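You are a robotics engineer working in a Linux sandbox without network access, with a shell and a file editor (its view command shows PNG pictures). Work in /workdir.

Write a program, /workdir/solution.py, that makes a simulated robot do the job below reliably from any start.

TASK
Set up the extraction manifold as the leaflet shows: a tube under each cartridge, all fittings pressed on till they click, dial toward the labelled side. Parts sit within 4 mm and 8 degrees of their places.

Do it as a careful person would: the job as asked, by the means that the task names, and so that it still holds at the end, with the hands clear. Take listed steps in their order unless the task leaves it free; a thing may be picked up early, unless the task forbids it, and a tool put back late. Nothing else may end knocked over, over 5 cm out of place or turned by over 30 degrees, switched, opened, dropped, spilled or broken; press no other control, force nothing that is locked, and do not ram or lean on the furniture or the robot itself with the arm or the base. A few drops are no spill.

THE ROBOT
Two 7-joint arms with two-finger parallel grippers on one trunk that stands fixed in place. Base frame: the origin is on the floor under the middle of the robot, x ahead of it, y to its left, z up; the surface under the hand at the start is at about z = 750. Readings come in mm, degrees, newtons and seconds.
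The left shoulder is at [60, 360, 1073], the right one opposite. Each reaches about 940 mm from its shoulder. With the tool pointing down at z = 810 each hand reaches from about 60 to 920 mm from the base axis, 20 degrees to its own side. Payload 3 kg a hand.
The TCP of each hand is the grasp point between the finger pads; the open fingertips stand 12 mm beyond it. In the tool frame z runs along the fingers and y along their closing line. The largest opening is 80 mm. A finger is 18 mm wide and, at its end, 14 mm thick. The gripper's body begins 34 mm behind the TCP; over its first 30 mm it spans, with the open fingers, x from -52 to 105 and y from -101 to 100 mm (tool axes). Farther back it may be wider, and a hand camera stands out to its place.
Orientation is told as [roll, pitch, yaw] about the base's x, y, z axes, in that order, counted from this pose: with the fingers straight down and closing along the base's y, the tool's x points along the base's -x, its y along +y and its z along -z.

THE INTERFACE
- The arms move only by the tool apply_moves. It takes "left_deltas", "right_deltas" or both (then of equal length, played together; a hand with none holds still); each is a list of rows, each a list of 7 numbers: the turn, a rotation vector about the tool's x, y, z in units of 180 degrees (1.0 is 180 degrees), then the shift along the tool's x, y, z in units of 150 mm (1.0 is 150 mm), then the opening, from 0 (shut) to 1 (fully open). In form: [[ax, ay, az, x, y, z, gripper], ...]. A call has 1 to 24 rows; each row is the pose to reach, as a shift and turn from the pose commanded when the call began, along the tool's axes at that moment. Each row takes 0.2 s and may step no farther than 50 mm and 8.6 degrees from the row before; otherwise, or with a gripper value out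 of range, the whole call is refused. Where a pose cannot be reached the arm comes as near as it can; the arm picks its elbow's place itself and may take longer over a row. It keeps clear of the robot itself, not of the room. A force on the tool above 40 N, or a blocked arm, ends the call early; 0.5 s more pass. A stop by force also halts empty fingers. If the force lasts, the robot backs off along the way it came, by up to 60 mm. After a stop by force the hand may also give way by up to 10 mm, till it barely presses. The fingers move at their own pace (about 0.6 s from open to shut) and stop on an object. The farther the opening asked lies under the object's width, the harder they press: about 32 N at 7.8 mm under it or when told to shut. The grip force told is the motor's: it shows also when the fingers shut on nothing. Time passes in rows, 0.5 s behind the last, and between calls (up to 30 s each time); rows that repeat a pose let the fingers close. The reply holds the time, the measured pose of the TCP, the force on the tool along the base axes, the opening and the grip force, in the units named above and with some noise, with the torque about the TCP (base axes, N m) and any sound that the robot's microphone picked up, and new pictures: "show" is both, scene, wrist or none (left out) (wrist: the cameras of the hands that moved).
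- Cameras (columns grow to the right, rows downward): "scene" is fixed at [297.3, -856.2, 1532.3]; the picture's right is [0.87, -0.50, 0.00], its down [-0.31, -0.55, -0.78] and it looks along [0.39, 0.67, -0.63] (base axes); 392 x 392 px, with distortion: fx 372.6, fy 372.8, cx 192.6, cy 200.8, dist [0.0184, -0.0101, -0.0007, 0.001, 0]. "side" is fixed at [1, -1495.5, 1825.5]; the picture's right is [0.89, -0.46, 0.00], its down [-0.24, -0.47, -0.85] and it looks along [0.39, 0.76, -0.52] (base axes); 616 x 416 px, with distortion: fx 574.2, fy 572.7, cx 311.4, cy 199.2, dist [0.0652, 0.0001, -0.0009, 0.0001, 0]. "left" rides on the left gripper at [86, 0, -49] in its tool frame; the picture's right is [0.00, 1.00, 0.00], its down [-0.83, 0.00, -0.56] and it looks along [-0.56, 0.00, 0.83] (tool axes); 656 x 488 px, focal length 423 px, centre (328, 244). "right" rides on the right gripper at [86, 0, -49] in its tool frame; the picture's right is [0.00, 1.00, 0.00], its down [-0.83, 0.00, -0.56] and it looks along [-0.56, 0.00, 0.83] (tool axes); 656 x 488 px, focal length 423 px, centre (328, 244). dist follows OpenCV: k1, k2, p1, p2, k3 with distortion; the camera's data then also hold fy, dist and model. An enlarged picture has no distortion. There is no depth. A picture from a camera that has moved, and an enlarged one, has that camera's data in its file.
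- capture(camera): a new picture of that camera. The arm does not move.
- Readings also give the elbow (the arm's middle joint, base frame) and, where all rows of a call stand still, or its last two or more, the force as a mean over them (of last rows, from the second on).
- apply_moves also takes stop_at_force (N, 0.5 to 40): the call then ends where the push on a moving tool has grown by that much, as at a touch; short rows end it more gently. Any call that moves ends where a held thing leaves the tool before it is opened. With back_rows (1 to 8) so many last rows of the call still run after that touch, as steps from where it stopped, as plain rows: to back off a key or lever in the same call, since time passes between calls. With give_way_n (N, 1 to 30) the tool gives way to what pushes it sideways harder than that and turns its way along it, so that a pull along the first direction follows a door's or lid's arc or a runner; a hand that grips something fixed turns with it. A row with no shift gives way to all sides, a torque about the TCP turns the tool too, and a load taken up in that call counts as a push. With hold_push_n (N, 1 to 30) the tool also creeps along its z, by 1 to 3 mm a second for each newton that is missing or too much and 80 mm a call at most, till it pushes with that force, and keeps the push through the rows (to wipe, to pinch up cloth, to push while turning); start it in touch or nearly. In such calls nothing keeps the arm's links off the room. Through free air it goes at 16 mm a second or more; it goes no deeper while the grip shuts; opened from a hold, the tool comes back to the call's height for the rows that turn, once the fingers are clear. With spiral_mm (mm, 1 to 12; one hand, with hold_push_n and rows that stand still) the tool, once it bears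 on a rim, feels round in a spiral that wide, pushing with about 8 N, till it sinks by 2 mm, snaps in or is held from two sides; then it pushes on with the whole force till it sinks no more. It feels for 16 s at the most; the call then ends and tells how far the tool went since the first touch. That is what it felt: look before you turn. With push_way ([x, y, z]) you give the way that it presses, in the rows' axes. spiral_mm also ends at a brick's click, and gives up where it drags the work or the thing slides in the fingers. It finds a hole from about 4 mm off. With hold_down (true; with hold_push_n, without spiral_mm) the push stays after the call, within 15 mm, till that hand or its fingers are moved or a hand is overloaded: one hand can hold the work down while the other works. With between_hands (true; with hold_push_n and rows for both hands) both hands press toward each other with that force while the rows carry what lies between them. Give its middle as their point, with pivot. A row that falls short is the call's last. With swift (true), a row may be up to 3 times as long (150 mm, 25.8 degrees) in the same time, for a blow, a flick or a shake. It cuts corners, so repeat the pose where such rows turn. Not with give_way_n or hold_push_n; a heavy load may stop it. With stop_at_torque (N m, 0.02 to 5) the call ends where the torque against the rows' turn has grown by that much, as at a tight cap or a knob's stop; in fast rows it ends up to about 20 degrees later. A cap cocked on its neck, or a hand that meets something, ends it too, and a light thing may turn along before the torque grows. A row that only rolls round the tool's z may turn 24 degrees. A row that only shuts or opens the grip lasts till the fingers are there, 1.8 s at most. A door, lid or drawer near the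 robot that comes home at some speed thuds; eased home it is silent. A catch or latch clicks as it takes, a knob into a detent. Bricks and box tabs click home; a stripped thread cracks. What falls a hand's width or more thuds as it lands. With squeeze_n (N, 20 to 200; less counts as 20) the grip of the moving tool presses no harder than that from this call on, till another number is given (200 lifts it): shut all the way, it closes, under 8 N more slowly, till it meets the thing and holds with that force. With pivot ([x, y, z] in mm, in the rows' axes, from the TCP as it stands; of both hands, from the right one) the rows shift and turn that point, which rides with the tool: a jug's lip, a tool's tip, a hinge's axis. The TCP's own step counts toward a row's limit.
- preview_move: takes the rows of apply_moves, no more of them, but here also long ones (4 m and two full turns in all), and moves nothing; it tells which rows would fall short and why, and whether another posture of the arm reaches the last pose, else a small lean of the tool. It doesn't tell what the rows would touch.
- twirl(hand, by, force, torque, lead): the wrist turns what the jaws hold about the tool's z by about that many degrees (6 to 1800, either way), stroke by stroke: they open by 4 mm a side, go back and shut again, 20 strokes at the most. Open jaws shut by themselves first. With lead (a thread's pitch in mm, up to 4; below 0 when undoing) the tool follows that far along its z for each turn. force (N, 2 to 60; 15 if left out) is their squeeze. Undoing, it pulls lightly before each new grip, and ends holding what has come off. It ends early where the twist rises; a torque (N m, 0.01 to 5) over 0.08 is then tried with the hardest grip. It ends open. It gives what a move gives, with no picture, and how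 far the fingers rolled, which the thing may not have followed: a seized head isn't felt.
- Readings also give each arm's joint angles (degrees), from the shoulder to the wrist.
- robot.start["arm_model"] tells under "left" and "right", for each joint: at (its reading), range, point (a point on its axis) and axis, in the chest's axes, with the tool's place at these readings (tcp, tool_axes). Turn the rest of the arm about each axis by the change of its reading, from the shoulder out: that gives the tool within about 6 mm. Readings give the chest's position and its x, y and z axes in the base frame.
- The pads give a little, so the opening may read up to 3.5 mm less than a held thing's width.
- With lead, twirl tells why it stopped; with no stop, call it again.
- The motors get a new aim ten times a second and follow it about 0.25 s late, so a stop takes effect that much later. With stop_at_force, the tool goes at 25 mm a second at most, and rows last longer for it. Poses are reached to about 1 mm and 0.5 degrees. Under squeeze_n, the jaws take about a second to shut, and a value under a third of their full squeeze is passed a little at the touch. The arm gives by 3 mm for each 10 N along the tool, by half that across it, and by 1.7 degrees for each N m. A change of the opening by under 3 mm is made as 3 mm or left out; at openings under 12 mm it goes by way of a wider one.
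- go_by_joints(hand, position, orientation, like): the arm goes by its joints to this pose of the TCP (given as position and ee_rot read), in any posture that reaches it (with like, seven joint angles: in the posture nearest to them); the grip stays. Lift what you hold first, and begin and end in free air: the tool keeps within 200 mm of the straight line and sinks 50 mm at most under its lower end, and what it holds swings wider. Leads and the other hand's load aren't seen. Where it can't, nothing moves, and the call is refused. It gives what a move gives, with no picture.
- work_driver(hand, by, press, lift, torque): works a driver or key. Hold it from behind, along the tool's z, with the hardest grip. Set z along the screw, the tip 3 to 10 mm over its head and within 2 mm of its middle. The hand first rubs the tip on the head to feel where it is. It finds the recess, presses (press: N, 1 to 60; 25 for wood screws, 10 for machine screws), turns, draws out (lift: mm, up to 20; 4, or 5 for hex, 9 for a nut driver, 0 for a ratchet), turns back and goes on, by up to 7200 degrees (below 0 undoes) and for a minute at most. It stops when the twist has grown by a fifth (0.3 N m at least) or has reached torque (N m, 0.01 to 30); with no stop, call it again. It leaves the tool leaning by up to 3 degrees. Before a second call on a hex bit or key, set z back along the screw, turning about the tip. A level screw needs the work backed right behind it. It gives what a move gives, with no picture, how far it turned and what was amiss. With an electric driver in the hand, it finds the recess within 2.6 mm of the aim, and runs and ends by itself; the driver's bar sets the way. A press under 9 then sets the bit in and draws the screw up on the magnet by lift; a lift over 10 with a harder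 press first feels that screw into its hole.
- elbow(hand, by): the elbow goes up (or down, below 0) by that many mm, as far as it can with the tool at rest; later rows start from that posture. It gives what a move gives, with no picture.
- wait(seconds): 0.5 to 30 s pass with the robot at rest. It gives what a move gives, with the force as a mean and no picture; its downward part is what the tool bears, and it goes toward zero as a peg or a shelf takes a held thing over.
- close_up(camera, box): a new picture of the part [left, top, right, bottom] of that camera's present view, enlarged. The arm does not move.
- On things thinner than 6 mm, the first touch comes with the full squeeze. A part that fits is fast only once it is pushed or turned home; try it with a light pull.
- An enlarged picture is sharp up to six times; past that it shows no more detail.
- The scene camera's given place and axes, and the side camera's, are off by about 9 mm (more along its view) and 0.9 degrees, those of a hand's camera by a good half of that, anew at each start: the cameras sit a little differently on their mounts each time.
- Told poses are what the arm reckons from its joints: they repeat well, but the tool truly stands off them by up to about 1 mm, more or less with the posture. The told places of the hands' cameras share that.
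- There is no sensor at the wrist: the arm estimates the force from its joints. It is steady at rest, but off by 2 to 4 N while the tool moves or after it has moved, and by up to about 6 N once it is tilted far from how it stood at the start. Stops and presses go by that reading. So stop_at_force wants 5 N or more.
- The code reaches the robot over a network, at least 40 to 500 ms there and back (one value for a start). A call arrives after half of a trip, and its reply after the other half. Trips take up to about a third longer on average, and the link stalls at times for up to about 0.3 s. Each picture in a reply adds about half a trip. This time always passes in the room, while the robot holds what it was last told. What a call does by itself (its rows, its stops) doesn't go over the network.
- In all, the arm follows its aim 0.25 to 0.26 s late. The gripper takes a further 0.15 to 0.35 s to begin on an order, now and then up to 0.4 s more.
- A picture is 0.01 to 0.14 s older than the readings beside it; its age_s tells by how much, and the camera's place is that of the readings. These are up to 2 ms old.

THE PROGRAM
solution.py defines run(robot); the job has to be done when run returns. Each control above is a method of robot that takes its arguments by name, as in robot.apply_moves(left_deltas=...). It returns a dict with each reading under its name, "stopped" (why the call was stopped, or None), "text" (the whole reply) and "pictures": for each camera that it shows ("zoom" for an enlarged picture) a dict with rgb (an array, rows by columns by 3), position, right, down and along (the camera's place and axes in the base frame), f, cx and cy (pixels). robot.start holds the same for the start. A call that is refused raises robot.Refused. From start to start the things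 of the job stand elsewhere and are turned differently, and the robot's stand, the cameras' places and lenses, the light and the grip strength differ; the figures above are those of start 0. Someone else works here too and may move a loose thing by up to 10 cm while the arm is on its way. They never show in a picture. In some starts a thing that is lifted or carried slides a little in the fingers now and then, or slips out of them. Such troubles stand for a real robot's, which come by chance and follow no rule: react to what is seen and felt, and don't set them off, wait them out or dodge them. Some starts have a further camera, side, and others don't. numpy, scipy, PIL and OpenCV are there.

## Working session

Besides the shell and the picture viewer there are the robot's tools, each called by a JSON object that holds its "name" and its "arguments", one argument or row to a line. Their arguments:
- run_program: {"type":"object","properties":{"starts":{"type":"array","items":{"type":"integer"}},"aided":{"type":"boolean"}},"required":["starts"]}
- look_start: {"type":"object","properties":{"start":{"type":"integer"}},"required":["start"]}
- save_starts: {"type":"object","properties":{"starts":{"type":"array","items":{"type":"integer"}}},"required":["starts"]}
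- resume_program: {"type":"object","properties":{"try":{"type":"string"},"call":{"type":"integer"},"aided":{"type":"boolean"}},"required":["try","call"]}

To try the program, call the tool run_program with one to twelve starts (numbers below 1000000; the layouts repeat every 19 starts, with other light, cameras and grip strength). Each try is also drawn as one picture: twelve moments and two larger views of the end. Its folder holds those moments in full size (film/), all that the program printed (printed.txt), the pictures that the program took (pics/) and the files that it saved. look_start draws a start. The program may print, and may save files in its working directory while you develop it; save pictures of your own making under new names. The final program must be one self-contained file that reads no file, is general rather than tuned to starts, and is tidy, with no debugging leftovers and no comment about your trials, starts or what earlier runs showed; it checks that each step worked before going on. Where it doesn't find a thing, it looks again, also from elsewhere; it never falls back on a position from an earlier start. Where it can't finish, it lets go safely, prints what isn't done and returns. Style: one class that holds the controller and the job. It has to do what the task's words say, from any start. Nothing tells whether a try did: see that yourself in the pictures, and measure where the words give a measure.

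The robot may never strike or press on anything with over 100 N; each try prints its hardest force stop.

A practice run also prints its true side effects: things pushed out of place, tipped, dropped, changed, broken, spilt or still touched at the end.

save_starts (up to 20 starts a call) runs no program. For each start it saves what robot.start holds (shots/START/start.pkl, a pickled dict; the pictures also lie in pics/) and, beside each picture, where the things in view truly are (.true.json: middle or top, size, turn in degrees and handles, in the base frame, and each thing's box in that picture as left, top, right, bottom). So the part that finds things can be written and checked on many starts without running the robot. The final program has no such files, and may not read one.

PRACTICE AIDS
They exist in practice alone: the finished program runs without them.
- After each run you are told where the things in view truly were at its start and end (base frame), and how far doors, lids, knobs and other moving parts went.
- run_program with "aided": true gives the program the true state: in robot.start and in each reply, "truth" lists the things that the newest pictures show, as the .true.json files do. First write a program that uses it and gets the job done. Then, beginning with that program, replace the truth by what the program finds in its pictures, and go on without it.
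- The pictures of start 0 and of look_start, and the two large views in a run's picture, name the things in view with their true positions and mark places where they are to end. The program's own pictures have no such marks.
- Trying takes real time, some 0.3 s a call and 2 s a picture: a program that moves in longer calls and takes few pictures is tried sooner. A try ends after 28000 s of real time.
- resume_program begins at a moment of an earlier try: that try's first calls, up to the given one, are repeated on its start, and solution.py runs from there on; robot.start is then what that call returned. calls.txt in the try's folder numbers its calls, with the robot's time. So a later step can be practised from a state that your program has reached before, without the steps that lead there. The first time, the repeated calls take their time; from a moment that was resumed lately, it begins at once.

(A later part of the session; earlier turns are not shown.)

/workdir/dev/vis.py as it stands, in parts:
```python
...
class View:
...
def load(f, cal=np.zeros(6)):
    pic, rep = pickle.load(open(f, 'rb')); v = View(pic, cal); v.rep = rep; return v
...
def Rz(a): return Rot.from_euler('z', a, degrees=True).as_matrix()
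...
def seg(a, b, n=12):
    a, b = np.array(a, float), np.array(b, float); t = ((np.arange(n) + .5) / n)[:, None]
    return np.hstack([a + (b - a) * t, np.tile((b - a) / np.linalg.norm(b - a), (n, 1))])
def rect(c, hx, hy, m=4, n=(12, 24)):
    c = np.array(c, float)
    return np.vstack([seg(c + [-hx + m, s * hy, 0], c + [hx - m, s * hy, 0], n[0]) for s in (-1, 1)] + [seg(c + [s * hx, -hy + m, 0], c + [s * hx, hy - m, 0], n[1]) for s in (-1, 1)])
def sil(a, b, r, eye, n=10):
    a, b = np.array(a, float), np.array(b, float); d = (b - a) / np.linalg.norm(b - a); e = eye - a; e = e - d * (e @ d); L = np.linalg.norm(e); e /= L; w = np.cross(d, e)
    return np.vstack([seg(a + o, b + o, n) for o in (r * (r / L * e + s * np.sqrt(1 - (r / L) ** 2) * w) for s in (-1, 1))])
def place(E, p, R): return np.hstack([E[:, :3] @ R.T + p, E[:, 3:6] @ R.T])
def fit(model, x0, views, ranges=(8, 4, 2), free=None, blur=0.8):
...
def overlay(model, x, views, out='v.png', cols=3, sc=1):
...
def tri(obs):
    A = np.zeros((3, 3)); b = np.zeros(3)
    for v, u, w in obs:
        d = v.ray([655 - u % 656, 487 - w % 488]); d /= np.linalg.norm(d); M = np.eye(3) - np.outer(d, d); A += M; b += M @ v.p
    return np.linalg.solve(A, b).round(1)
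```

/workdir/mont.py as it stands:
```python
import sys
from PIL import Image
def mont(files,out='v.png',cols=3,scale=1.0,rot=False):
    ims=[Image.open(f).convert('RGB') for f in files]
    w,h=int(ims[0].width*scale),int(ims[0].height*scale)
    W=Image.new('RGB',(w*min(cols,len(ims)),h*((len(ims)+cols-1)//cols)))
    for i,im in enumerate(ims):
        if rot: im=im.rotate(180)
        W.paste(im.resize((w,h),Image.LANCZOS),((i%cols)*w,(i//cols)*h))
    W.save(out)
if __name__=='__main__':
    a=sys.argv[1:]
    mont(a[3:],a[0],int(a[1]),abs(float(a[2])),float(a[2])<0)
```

View /workdir/v.png

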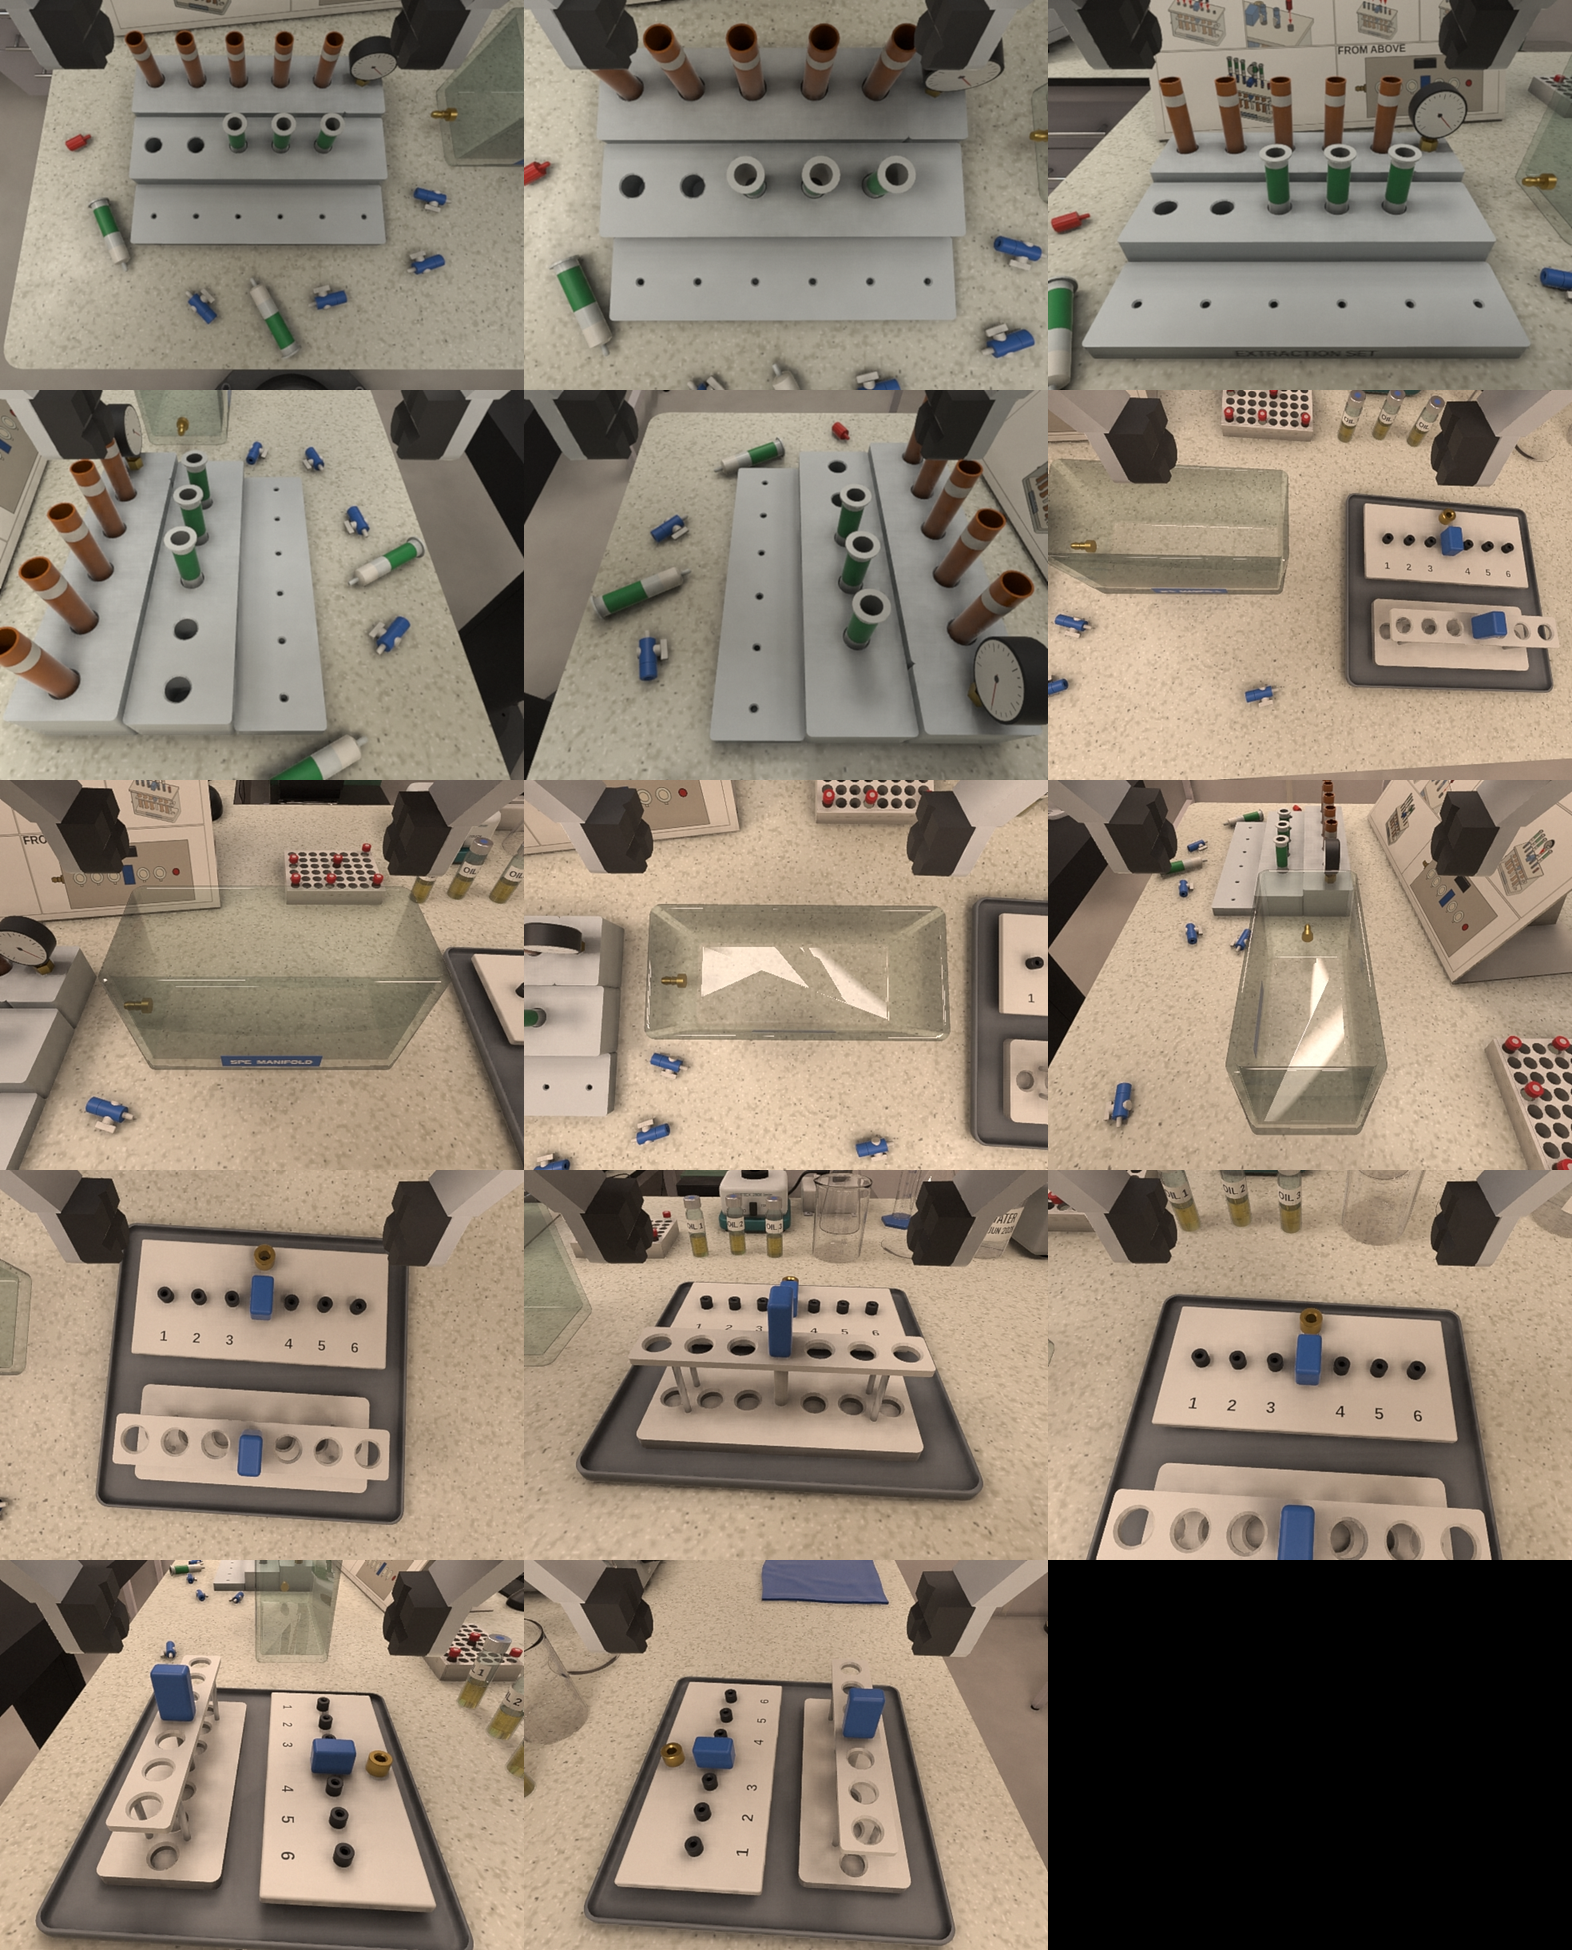

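```bash
cd /workdir && python3 mont.py v.png 3 -0.8 runs/007_start4/t*.png; cat runs/007_start4/solution.py | tail -50; python3 -c "
import pickle
s=pickle.load(open('shots/0/start.pkl','rb'))
print(s.keys()); import pprint; pprint.pprint(s['arm_model'],width=200,compact=True); print(s['text'][:1500])"
```

```text
                print('STOP', s.last['stopped']); s.sync(h); break
        return s.last
    def lookat(s, h, cam, tgt, yaw=None):
        cam = np.array(cam, float); a = np.array(tgt, float) - cam; a /= np.linalg.norm(a)
        if yaw is None: yaw = np.degrees(np.arctan2(a[1], a[0]))
        r = np.array([-np.sin(np.radians(yaw)), np.cos(np.radians(yaw)), 0]); r -= a * (r @ a); r /= np.linalg.norm(r)
        C = np.column_stack([r, np.cross(a, r), a])
        R = C @ CAM_R.T
        u, _, vt = np.linalg.svd(R); R = u @ vt
        return s.move(h, cam - R @ CAM_P, R)
    def snap(s, h, name=None, box=None):
        rep = s.r.capture(camera=h) if box is None else s.r.close_up(camera=h, box=list(box))
        pic = rep['pictures'][h if box is None else 'zoom']
        if name:
            pickle.dump((pic, {k: v for k, v in rep.items() if k != 'pictures'}), open(name + '.pkl', 'wb'))
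            Image.fromarray(pic['rgb']).save(name + '.png')
        return pic
    def zoom(s, h, P, size, name):
        p, R = s.meas(h); q = (np.array(P, float) - (p + R @ CAM_P)) @ (R @ CAM_R)
        u = q[:2] / q[2] * 422.9 + [328, 244]; w = max(55, size / q[2] * 422.9 / 2)
        u = np.clip(u, [w, w * .744], [656 - w, 488 - w * .744])
        return s.snap(h, name, [float(v) for v in (u[0] - w, u[1] - w * .744, u[0] + w, u[1] + w * .744)])
import json
def pose(yaw, tilt, roll=0):
    return Rot.from_euler('ZYX', [yaw, tilt, roll], degrees=True).as_matrix() @ R0
def run(robot):
    c = Ctl(robot); log = []
    cur = {h: np.array([*c.cmd[h][0], 0, 0, 0.]) for h in ('left', 'right')}
    def go(h, *x):
        x = np.array(x, float); a = cur[h]
        n = int(max(np.linalg.norm(x[:3] - a[:3]) / 45, np.abs(x[3:] - a[3:]).sum() / 8)) + 1
        P = [a + (x - a) * k / n for k in range(1, n + 1)]
        poses = [(p[:3], pose(*p[3:])) for p in P]
        while poses:
            ch, poses = poses[:24], poses[24:]
            c.last = robot.apply_moves(**{h + '_deltas': [[float(v) for v in r] for r in c.rows(h, ch, 1.0)]}); c.cmd[h] = ch[-1]
            if c.last['stopped'] or np.linalg.norm(c.meas(h)[0] - ch[-1][0]) > 4: print('!!', c.last['text'][:400]); c.sync(h)
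        cur[h] = x
        log.append([h, x.tolist(), c.last[h + '_joint angles'], c.last[h + '_position'], c.last[h + '_ee_rot'], c.last[h + '_elbow']]); print(*log[-1][:5], c.last['time_s'])
    def look(h, cam, tgt, yaw):
        c.lookat(h, cam, tgt, yaw); c.move(h, hold=1)
    go('left', 350, 480, 1100, 0, 0, 0)
    for x in [(462,-100,950,0,0,0),(462,-100,950,90,0,0),(462,-100,950,180,0,0),(462,-100,950,180,45,0),(400,-100,870,180,45,0),(462,-100,950,90,45,0),(400,-100,900,90,45,0),(400,-100,950,90,-45,0),(400,-100,950,45,-45,0),(450,-50,950,0,-45,0),(450,-50,880,0,-45,0),(450,-50,950,-60,-45,0),(450,-50,950,-80,0,0),(700,-300,980,0,0,0),(800,-250,980,90,0,0),(840,-300,980,90,0,0),(880,-400,980,0,-20,0),(700,-300,980,0,0,0),(462,-100,950,0,0,0)]:
        go('right', *x)
    c.move('right', [462,-200,1000], R0)
    look('right', [330, -216, 900], [518, -216, 770], 0); c.snap('right', 't0'); c.zoom('right', [518, -216, 770], 120, 't0z')
    look('right', [400, -100, 950], [566, -100, 780], 0); c.zoom('right', [566, -100, 780], 70, 't1z');  c.zoom('right', [518, -216, 770], 120, 't1y')
    look('right', [566, -60, 1020], [566, -100, 780], 0); c.zoom('right', [566, -100, 780], 70, 't2z'); c.zoom('right', [566, -115, 872], 130, 't2r')
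    look('right', [520, -300, 1020], [566, -320, 872], 0); c.zoom('right', [566, -315, 872], 130, 't3r')
    json.dump(log, open('log.json', 'w'))
dict_keys(['stopped', 'text', 'time_s', 'left_position', 'left_ee_rot', 'left_ft_force', 'left_torque', 'left_opening', 'left_grip_force', 'left_joint angles', 'left_elbow', 'right_position', 'right_ee_rot', 'right_ft_force', 'right_torque', 'right_opening', 'right_grip_force', 'right_joint angles', 'right_elbow', 'chest position', 'chest axes', 'pictures', 'arm_model'])
{'left': {'at': [12.95, -11.92, 6.85, 131.99, 1.62, 59.85, 18.82],
          'axis': [[0.0, 0.0, -1.0], [0.2241, 0.9746, 0.0], [0.2014, -0.0463, -0.9784], [0.3363, 0.9414, 0.0247], [-0.8185, 0.2792, 0.5021], [0.323, 0.9464, 0.0001], [-0.0002, -0.0001, 1.0]],
          'point': [[60.0, 360.0, 0.0], [60.0, 360.0, 0.0], [-3.6, 374.6, 309.2], [72.3, 347.1, 326.1], [425.0, 224.3, 204.6], [425.0, 224.3, 204.6], [508.3, 195.9, 97.6]],
          'range': [[-164.0, 164.0], [-99.0, 99.0], [-164.0, 164.0], [6.0, 174.0], [-164.0, 164.0], [-33.0, 179.0], [-209.0, 119.0]],
          'slides': [False, False, False, False, False, False, False],
          'tcp': [508.3, 195.9, -2.4],
          'tool_axes': [[-1.0, 0.0005, -0.0002], [0.0005, 1.0, 0.0001], [0.0002, 0.0001, -1.0]]},
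 'right': {'at': [8.84, -15.35, 8.33, 130.63, 2.23, 64.75, 15.8],
           'axis': [[0.0, 0.0, 1.0], [-0.1536, 0.9881, 0.0], [-0.2616, -0.0407, 0.9643], [-0.2901, 0.9562, -0.0383], [0.869, 0.2464, -0.4292], [-0.2742, 0.9617, -0.0032], [-0.0019, -0.0039, -1.0]],
           'point': [[60.0, -360.0, 0.0], [60.0, -360.0, 0.0], [-22.7, -372.8, 304.7], [53.3, -348.9, 326.3], [420.1, -241.3, 236.0], [420.1, -241.3, 236.0], [504.5, -217.6, 128.7]],
           'range': [[-164.0, 164.0], [-99.0, 99.0], [-164.0, 164.0], [6.0, 174.0], [-164.0, 164.0], [-33.0, 179.0], [-209.0, 119.0]],
           'slides': [False, False, False, False, False, False, False],
           'tcp': [504.3, -218.0, 28.7],
           'tool_axes': [[-1.0, -0.0021, 0.0019], [-0.0021, 1.0, -0.0039], [-0.0019, -0.0039, -1.0]]}}
time_s: 0.0
left_position: [508.2, 195.9, 1070.7]
left_ee_rot: [0.0, 0.0, 0.0]
left_ft_force: [0.0, 0.0, 0.0]
left_torque: [0.0, 0.0, 0.0]
left_opening: 80.1
left_grip_force: 0.2
left_joint angles: [13.0, -11.9, 6.9, 132.0, 1.6, 59.8, 18.8]
left_elbow: [72.2, 346.9, 1399.1]
right_position: [504.2, -218.0, 1101.7]
right_ee_rot: [-0.2, 0.1, 0.1]
right_ft_force: [0.0, 0.0, 0.0]
right_torque: [0.0, 0.0, 0.0]
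right_opening: 80.1
right_grip_force: 0.0
right_joint angles: [8.8, -15.3, 8.3, 130.6, 2.2, 64.8, 15.8]
right_elbow: [53.0, -348.9, 1399.0]
chest position: [-0.0, 0.0, 1072.9]
chest axes: [[1.0, -0.0002, 0.0], [0.0002, 1.0, 0.0], [0.0, 0.0, 1.0]]
```

View /workdir/v.png

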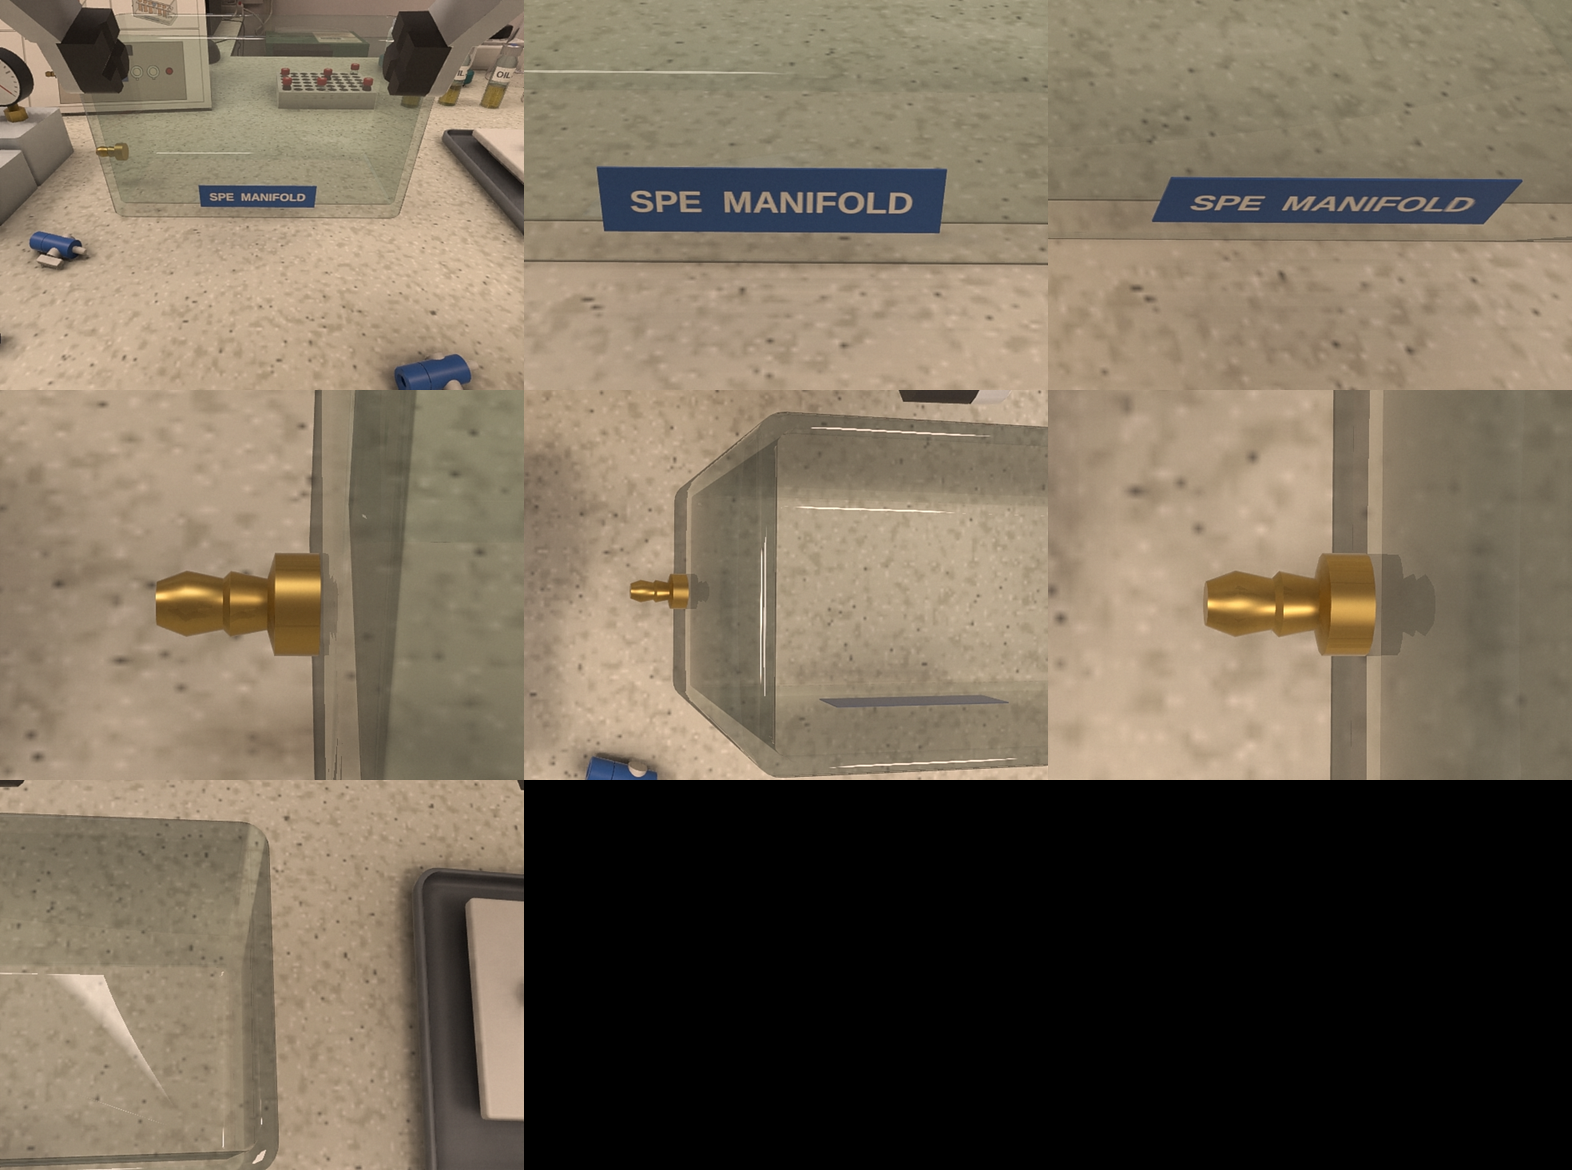

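```bash
cd /workdir && cat > t5.py <<'E'
from t2 import *
T={n:load(f'runs/007_start4/{n}.pkl',CR) for n in 't0 t0z t1y t1z t2r t2z t3r'.split()}
def P(n,u,v): return (T[n],(u%524)/.8,(v%390)/.8)
print(tri([P('t0z',597,166),P('t1y',1171,177),P('t2r',820,699)]))
print(tri([P('t0z',947,169),P('t1y',1523,180)]))
print(tri([P('t0z',940,233),P('t1y',1483,224)]))
print(tri([P('t0z',604,230),P('t1y',1151,221)]))
print('barb tip',tri([P('t1z',156,603),P('t2z',1205,604),P('t0',97,151)]))
print('barb base',tri([P('t1z',322,604),P('t2z',1369,604),P('t0',126,151)]))
def label(x,v):
    c=np.array([x[0],x[1],0]); R=Rz(x[2]); w,z0,z1=x[3:6]
    E=np.vstack([seg([-48.3,-w+1,z],[-48.3,w-1,z],30) for z in (z0,z1)]+[seg([-48.3,s*w,z0+1],[-48.3,s*w,z1-1],8) for s in (-1,1)])
    return place(E,c,R)
x,r=fit(label,[566,-216,0,40,762,778],[T['t0z'],T['t1y'],T['t0']],ranges=(4,2,1,.6)); print(x,r)
def barb(x,v):
    R=Rz(x[2]); c=np.array([x[0],x[1],0]); a=c+R@[0,104.5,x[3]]; b=c+R@[0,110,x[3]]
    return np.vstack([sil(a,b,x[4],v.p)])
y,r=fit(barb,[*x[:3],780.6,7],[T['t1z'],T['t2z'],T['t2r'],T['t0']],ranges=(3,2,1,.6),free=[0,3,4]); print(y,r)
def rim(x,v):
    return place(rect([0,0,x[5]],x[3],x[4],m=10,n=(20,40)),np.array([x[0],x[1],0]),Rz(x[2]))
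y,r=fit(rim,[*x[:3],48,104,872],[T['t2r'],T['t3r'],R[12]],ranges=(3,2,1,.6),free=[0,1,2,3,4]); print(y,r)
overlay(rim,y,[T['t2r'],T['t3r'],R[12],R[11]],cols=2)
y,r=fit(rim,[*x[:3],43,99,872],[T['t2r'],T['t3r'],R[12]],ranges=(2,1,.6),free=[3,4]); print(y,r)
E
python3 t5.py; grep -A3 "== 4 " truth_all.txt
```

```text
[ 520.7 -174.1  777. ]
[ 518.3 -255.8  780.1]
[ 518.3 -255.9  761.8]
[ 518.4 -175.8  761.8]
barb tip [565.5 -88.6 780.3]
barb base [ 565.7 -111.2  780.3]
[ 566.56 -215.77    0.06   40.01  761.77  779.98] 0.06973526820895165
[ 565.65 -215.77    0.06  779.96    6.8 ] 0.06980490753442525
[ 565.96 -216.25    0.1    47.21  104.17  872.  ] 0.10337010266774295
[ 566.56 -215.77    0.06   42.76   99.53  872.  ] 0.138838314137684
== 4 [564.6, 140.0, 1126.8] [517.5, -422.7, 1061.6] [-0.0, -0.1, 1072.9] [1.0, 0.0, 0.0] ['scene', 'right', 'left', 'side']
    glass manifold tank [566.0, -205.0, 811.0] [232.0, 96.0, 122.0] -90.0 0 [750.0, 872.0] 
    white tube carrier [467.0, -526.0, 805.0] [194.0, 79.0, 102.0] -93.0 0 [754.0, 856.0] 
    white manifold lid [582.0, -532.0, 775.0] [216.0, 101.0, 42.0] -93.0 0 [754.0, 796.0] 
```

View /workdir/v.png

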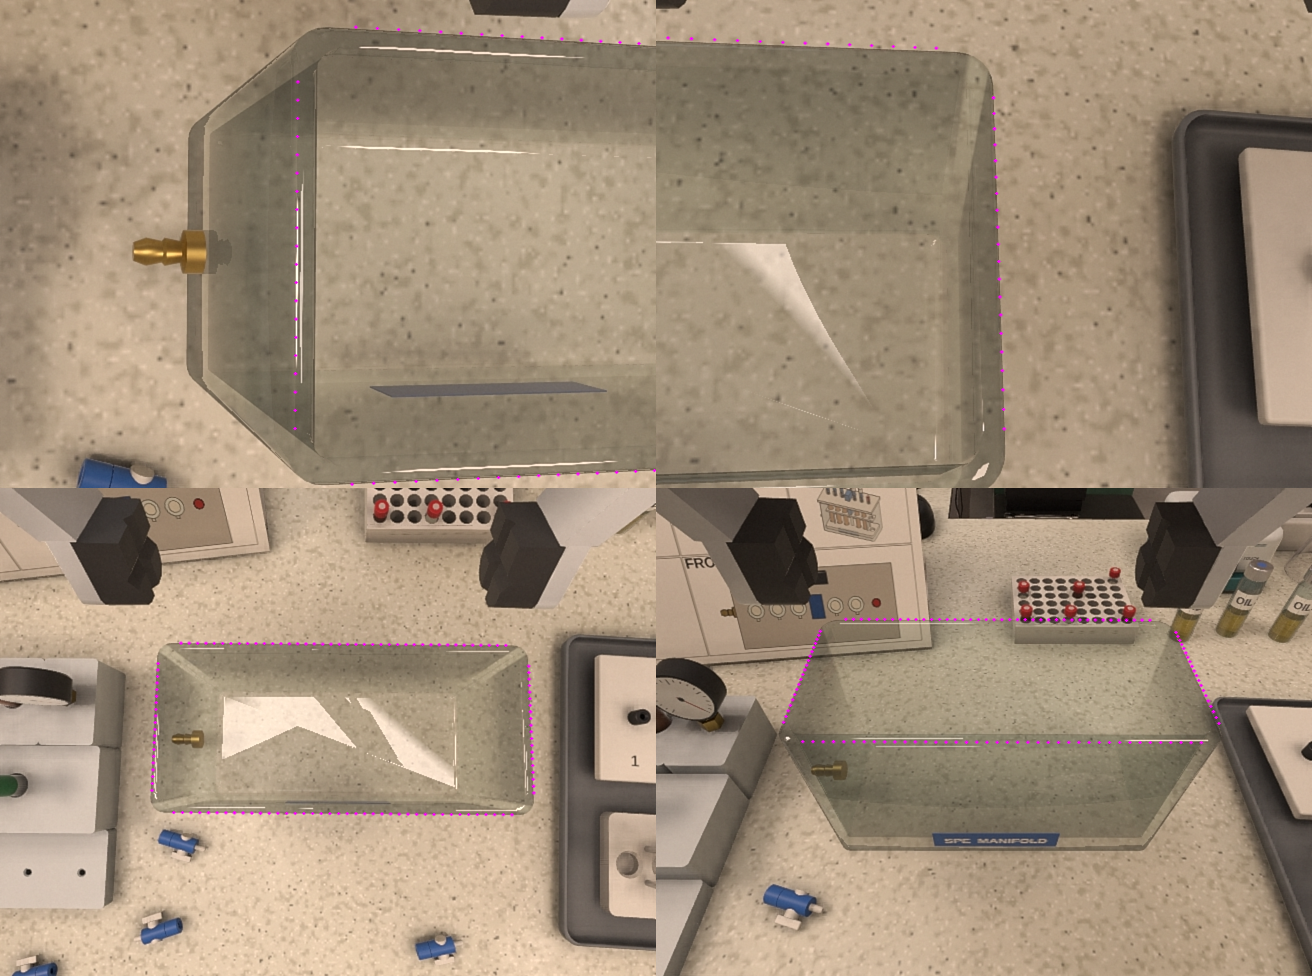

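```bash
cd /workdir && python3 mont.py v.png 6 -0.42 $(for i in 0 1 2 3 5 6 7 8 9 10 11 12 13 14 15 16 17 18; do echo shots/$i/pics/000_left.png shots/$i/pics/000_right.png; done) 2>&1 | tail -1; ls shots/0/pics
```

```text
000_left.json
000_left.png
000_left.true.json
000_right.json
000_right.png
000_right.true.json
000_scene.json
000_scene.png
000_scene.true.json
000_side.json
000_side.png
000_side.true.json
```

View /workdir/v.png

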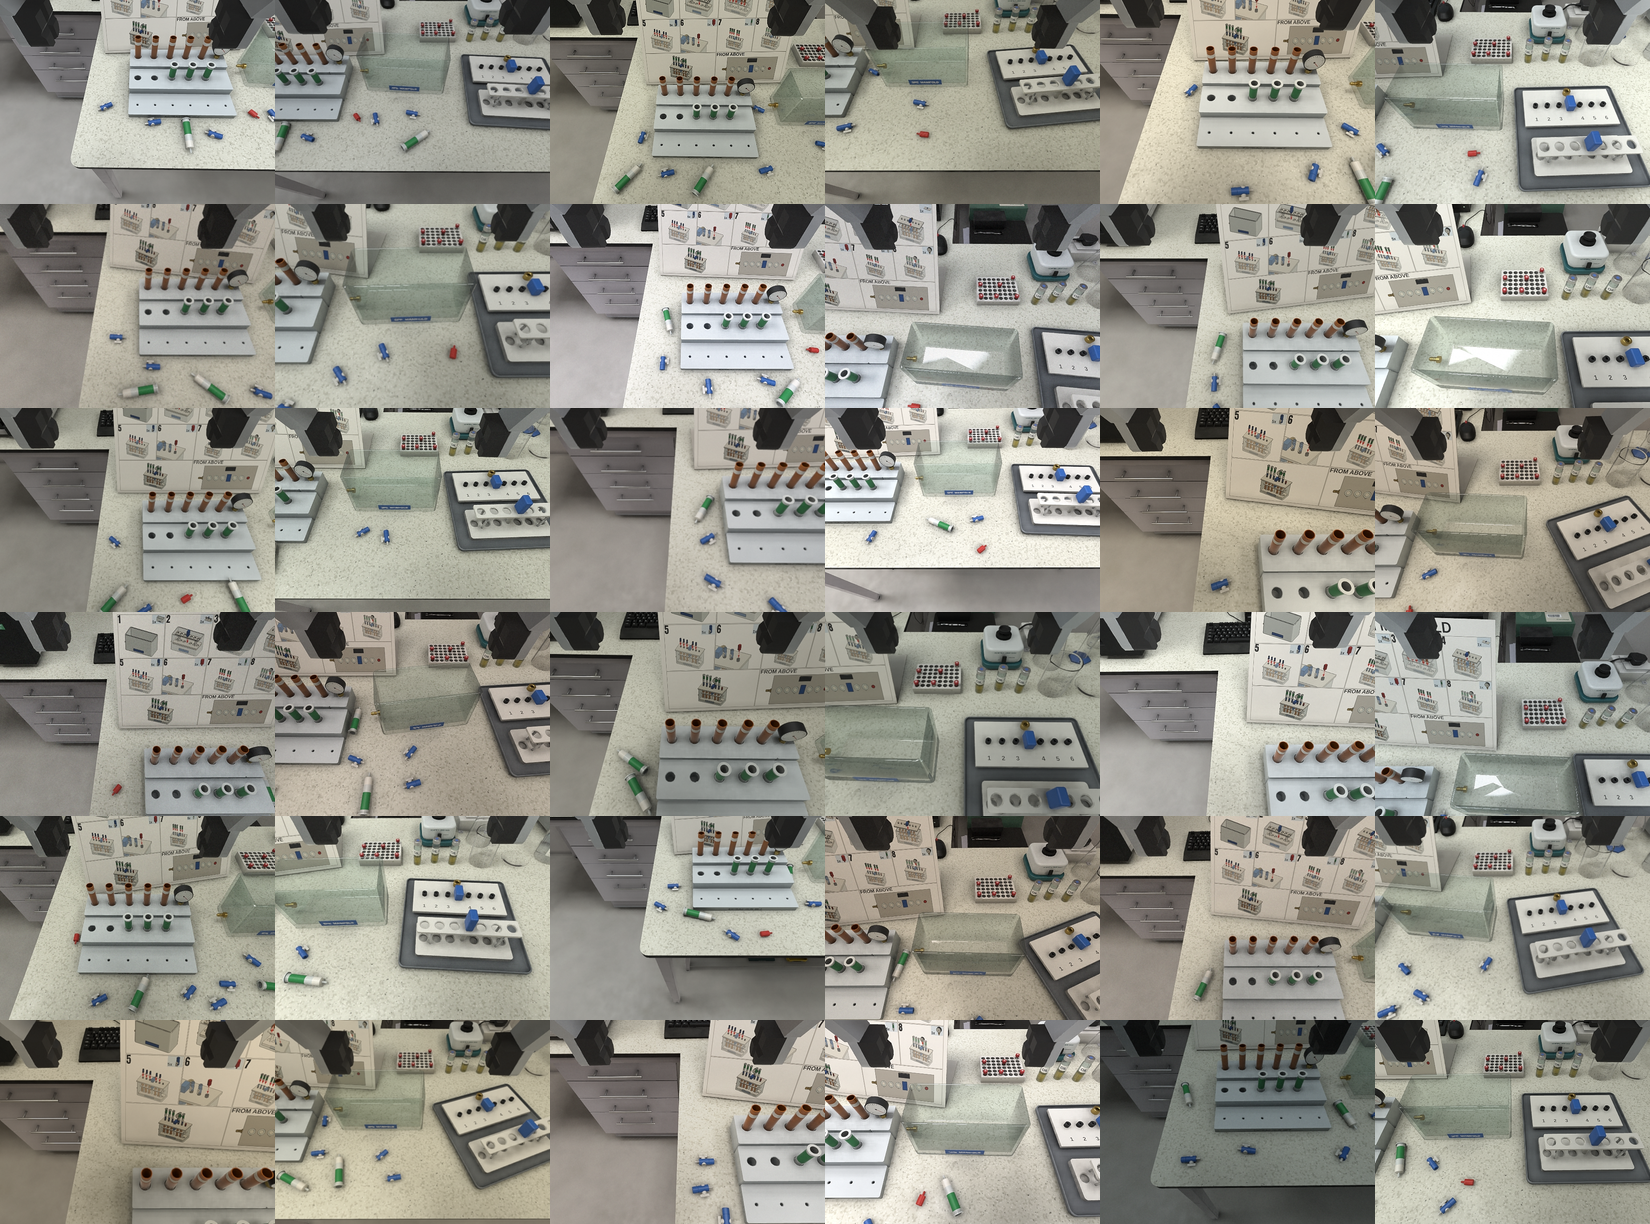

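```bash
cd /workdir && cut -c1-200 runs/007_start4/printed.txt | head -30; cut -c1-220 runs/008_start0/printed.txt | head -24; python3 -c "
import pickle
p,r=pickle.load(open('runs/007_start4/t0.pkl','rb')); print({k:v for k,v in p.items() if k!='rgb'}); print(r['text'])"; python3 mont.py v.png 2 1.3 shots/4/pics/000_side.png shots/0/pics/000_side.png
```

```text
left [350.0, 480.0, 1100.0, 0.0, 0.0, 0.0] [-0.3, -47.5, -18.9, 153.7, -14.2, 72.7, -9.1] [349.5, 479.5, 1099.8] [-0.3, -0.1, 0.0] 2.5
right [462.0, -100.0, 950.0, 0.0, 0.0, 0.0] [9.3, -1.7, 23.5, 140.2, 1.0, 41.3, 32.0] [461.5, -101.3, 950.5] [0.0, 0.0, 0.1] 5.7
right [462.0, -100.0, 950.0, 90.0, 0.0, 0.0] [11.3, -1.7, 21.7, 140.3, 0.8, 41.0, -57.6] [461.3, -100.4, 950.1] [-0.2, -0.1, 89.9] 9.6
right [462.0, -100.0, 950.0, 180.0, 0.0, 0.0] [13.2, -1.5, 19.7, 140.2, 0.6, 41.2, -147.6] [461.5, -100.3, 949.9] [0.0, 0.1, -179.9] 12.9
right [462.0, -100.0, 950.0, 180.0, 45.0, 0.0] [-6.1, -6.3, 38.5, 148.8, -99.4, 19.4, -53.3] [461.6, -99.9, 950.2] [-0.2, 45.1, 179.8] 15.1
right [400.0, -100.0, 870.0, 180.0, 45.0, 0.0] [-1.5, 2.5, 42.5, 154.2, -113.4, 31.8, -32.7] [399.2, -99.9, 870.2] [-0.1, 45.1, 179.9] 16.7
right [462.0, -100.0, 950.0, 90.0, 45.0, 0.0] [5.8, 21.1, 42.0, 116.5, -40.4, 89.4, -23.4] [461.4, -100.4, 949.6] [0.0, 44.9, 90.0] 19.9
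right [400.0, -100.0, 900.0, 90.0, 45.0, 0.0] [7.5, 20.8, 43.2, 126.0, -39.2, 83.3, -15.7] [399.0, -100.0, 899.6] [-0.1, 45.0, 90.2] 21.3
right [400.0, -100.0, 950.0, 90.0, -45.0, 0.0] [10.4, -11.8, 18.5, 155.7, 80.6, 42.6, -127.8] [399.9, -100.0, 949.7] [-0.1, -45.1, 90.2] 24.5
right [400.0, -100.0, 950.0, 45.0, -45.0, 0.0] [9.8, -12.1, 34.4, 152.5, 143.5, 9.4, -139.7] [400.0, -100.7, 949.7] [0.1, -44.9, 44.5] 26.5
right [450.0, -50.0, 950.0, 0.0, -45.0, 0.0] [-61.0, -37.1, 110.1, 124.9, 164.9, -16.2, -104.8] [449.3, -50.1, 949.8] [0.0, -45.2, -0.1] 28.7
right [450.0, -50.0, 880.0, 0.0, -45.0, 0.0] [-65.9, -45.9, 118.3, 125.8, 164.8, -8.7, -96.5] [449.4, -50.7, 879.7] [0.1, -45.3, 0.1] 30.1
right [450.0, -50.0, 950.0, -60.0, -45.0, 0.0] [-49.9, -81.5, 91.9, 125.8, 40.3, 67.9, 76.4] [449.6, -50.9, 950.0] [-0.2, -45.1, -60.0] 34.4
right [450.0, -50.0, 950.0, -80.0, 0.0, 0.0] [-56.4, -59.0, 87.1, 131.0, 64.0, 72.0, 76.0] [449.4, -50.0, 950.0] [0.2, -0.1, -80.1] 37.0
right [700.0, -300.0, 980.0, 0.0, 0.0, 0.0] [-117.6, -46.8, 108.6, 100.4, 47.5, 69.1, -22.6] [699.8, -299.3, 980.0] [-0.1, -0.2, 0.1] 40.9
right [800.0, -250.0, 980.0, 90.0, 0.0, 0.0] [-140.8, -53.4, 129.1, 67.9, 39.9, 75.6, -98.9] [800.0, -249.6, 979.8] [-0.2, 0.2, 90.3] 44.1
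right [840.0, -300.0, 980.0, 90.0, 0.0, 0.0] [-154.0, -61.8, 131.5, 48.7, 41.8, 82.8, -98.7] [840.0, -299.2, 979.9] [0.1, -0.1, 90.1] 45.5
right [880.0, -400.0, 980.0, 0.0, -20.0, 0.0] [-150.3, -61.1, 123.0, 65.9, 58.1, 57.9, -26.0] [879.8, -399.3, 980.2] [0.1, -20.1, 0.0] 49.1
right [700.0, -300.0, 980.0, 0.0, 0.0, 0.0] [-119.4, -43.9, 111.7, 100.4, 44.0, 67.5, -20.7] [700.3, -300.2, 980.5] [-0.2, 0.0, -0.1] 51.7
right [462.0, -100.0, 950.0, 0.0, 0.0, 0.0] [-56.1, -36.9, 87.6, 136.9, 46.4, 55.2, 0.3] [461.5, -99.9, 950.2] [-0.3, -0.3, -0.2] 53.9
begin 11:24:43
move real 2.5 sim 1.6 [0.3, -28.9, -5.5, 143.1, -2.9, 65.9, -3.5] [449.7, -399.4, 1099.4]
move real 6.4 sim 4.6 [13.3, -15.5, 19.1, 130.4, 5.3, 64.7, 29.4] [450.0, -99.8, 1099.7]
swift real 3.3 sim 1.6 [35.5, -36.1, -36.1, 142.1, -21.5, 69.9, -77.6] [449.6, -400.4, 1099.4]
joints real 4.1 sim 2.5 [-6.4, -28.7, 0.5, 143.1, 0.2, 65.8, -6.0] [450.0, -399.9, 1099.5]
joints real 4.4 sim 3.0 [22.9, 8.0, -8.1, 122.5, 41.5, 49.4, -102.7] [600.4, -150.0, 1000.0]
joints real 4.3 sim 2.4 [-31.2, 11.0, 47.9, 123.7, 29.9, 44.4, -95.2] [600.3, -150.3, 1000.5]
capture real 1.5 sim 0.0 [-31.2, 11.0, 47.9, 123.7, 29.9, 44.4, -95.2] [600.3, -150.3, 1000.5]
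zoom real 1.1 sim 0.0 [-31.2, 11.0, 47.9, 123.7, 29.9, 44.4, -95.2] [600.3, -150.3, 1000.5]
preview real 0.3 sim 0.0 [-31.2, 11.0, 47.9, 123.7, 29.9, 44.4, -95.2] [600.3, -150.3, 1000.5]
wait real 6.5 sim 6.1 [-31.2, 11.0, 47.8, 123.7, 30.0, 44.4, -95.3] [600.3, -150.2, 1000.5]
show real 2.7 sim 0.8 [-31.2, 11.0, 47.8, 123.7, 30.0, 44.4, -95.3] [600.3, -150.2, 1000.5]
dict_keys(['right']) end 11:25:20
{'position': array([ 330.2, -216.2,  900.7]), 'right': array([-1.6e-03,  1.0e+00,  3.0e-04]), 'down': array([5.727e-01, 7.000e-04, 8.198e-01]), 'along': array([ 0.8198,  0.0015, -0.5727]), 'f': 422.9, 'cx': 328.0, 'cy': 244.0, 'age_s': 0.025}
taken
```

View /workdir/v.png

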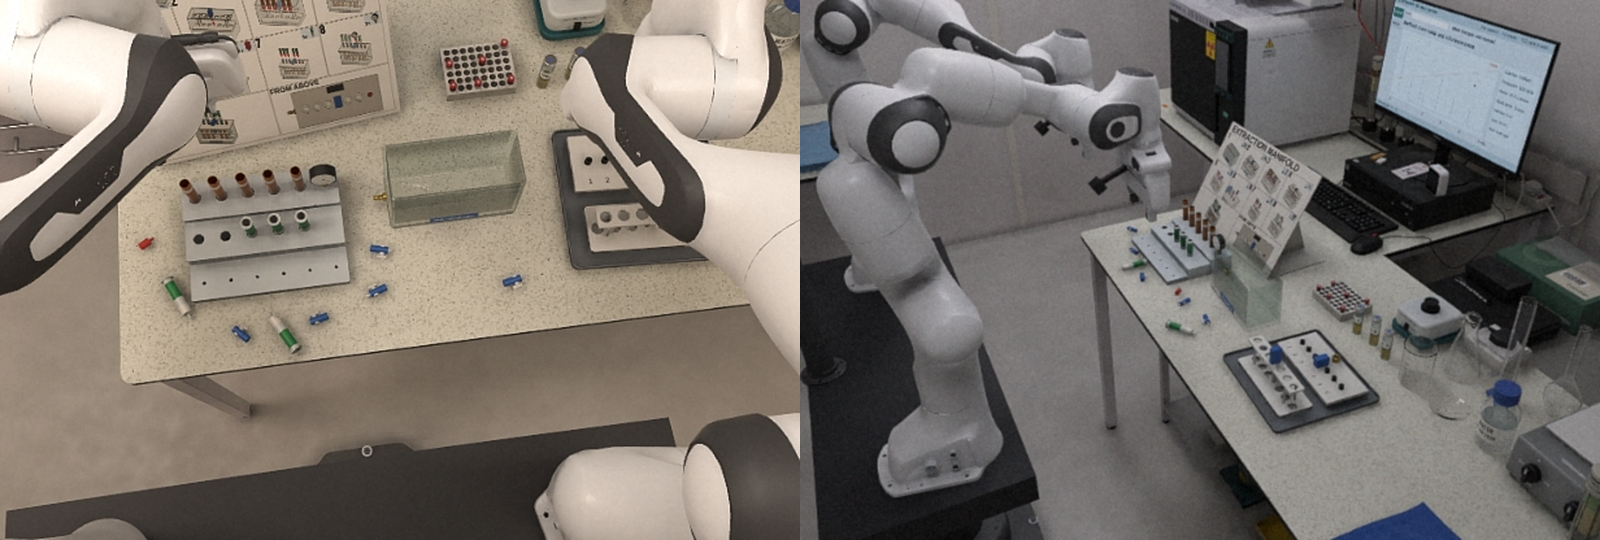

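```bash
cd /workdir && cat > t6.py <<'E'
import sys; sys.path.insert(0,'dev')
from vis import *
import json, collections
np.set_printoptions(suppress=True,precision=3,linewidth=160)
D=collections.defaultdict(list)
for s in range(19):
    st=pickle.load(open(f'shots/{s}/start.pkl','rb'))
    for h in ('left','right'):
        v=View(st['pictures'][h]); im=cv2.GaussianBlur(v.rgb.astype(np.float32),(0,0),.8)
        g=cv2.cvtColor(v.rgb,cv2.COLOR_RGB2GRAY).astype(np.float32)
        # speckled pixels = bench
        hp=np.abs(g-cv2.medianBlur(g,5))/(cv2.blur(g,(9,9))+10); m=cv2.medianBlur(np.clip(hp*2000,0,255).astype(np.uint8),21)
        sel=(m>=np.percentile(m,80))
        w=np.median(im[sel],0); im=im/w; S=im.sum(2)
        F=np.dstack([(im[...,2]-im[...,0])/(S+.15),(im[...,1]-(im[...,0]+im[...,2])/2)/(S+.15),np.log((S+.15)/3.15)])
        tr=json.load(open(f'shots/{s}/pics/000_{h}.true.json'))
        if s==0 and h=='left': print(tr if isinstance(tr,list) else tr.keys()); 
        D['w'].append(w)
        for name,mask in dict(blue=F[...,0]>.15,green=(F[...,1]>.12),warm=F[...,0]<-.17).items():
            mask=cv2.erode(mask.astype(np.uint8),np.ones((3,3)))
            n,lab,stt,cen=cv2.connectedComponentsWithStats(mask)
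            for i in range(1,n):
                if stt[i,4]>25:
                    f=np.median(F[lab==i],0); nm=name
                    if name=='warm': nm='red' if f[1]<-.12 else 'amber' if f[1]<0 else 'brass'
                    D[nm].append(f)
for k,v in D.items(): print(k,len(v),np.percentile(v,[5,50,95],axis=0).T.tolist().__repr__() if 0 else np.percentile(v,[5,50,95],axis=0).T.ravel())
E
python3 t6.py | cut -c1-600
```

```text
dict_keys(['time_s', 'things'])
w 38 [ 95.294 124.775 170.731  89.883 122.613 168.496  83.356 115.439 158.711]
blue 198 [ 0.177  0.278  0.32  -0.054 -0.047  0.06  -0.778 -0.36  -0.054]
green 99 [ 0.063  0.075  0.087  0.141  0.167  0.225 -0.914 -0.56  -0.21 ]
red 44 [-0.364 -0.315 -0.279 -0.177 -0.164 -0.142 -0.801 -0.566 -0.228]
brass 40 [-0.262 -0.214 -0.19   0.038  0.048  0.065 -0.738 -0.445 -0.296]
amber 182 [-0.498 -0.302 -0.194 -0.065 -0.032 -0.021 -1.654 -0.754 -0.303]
```

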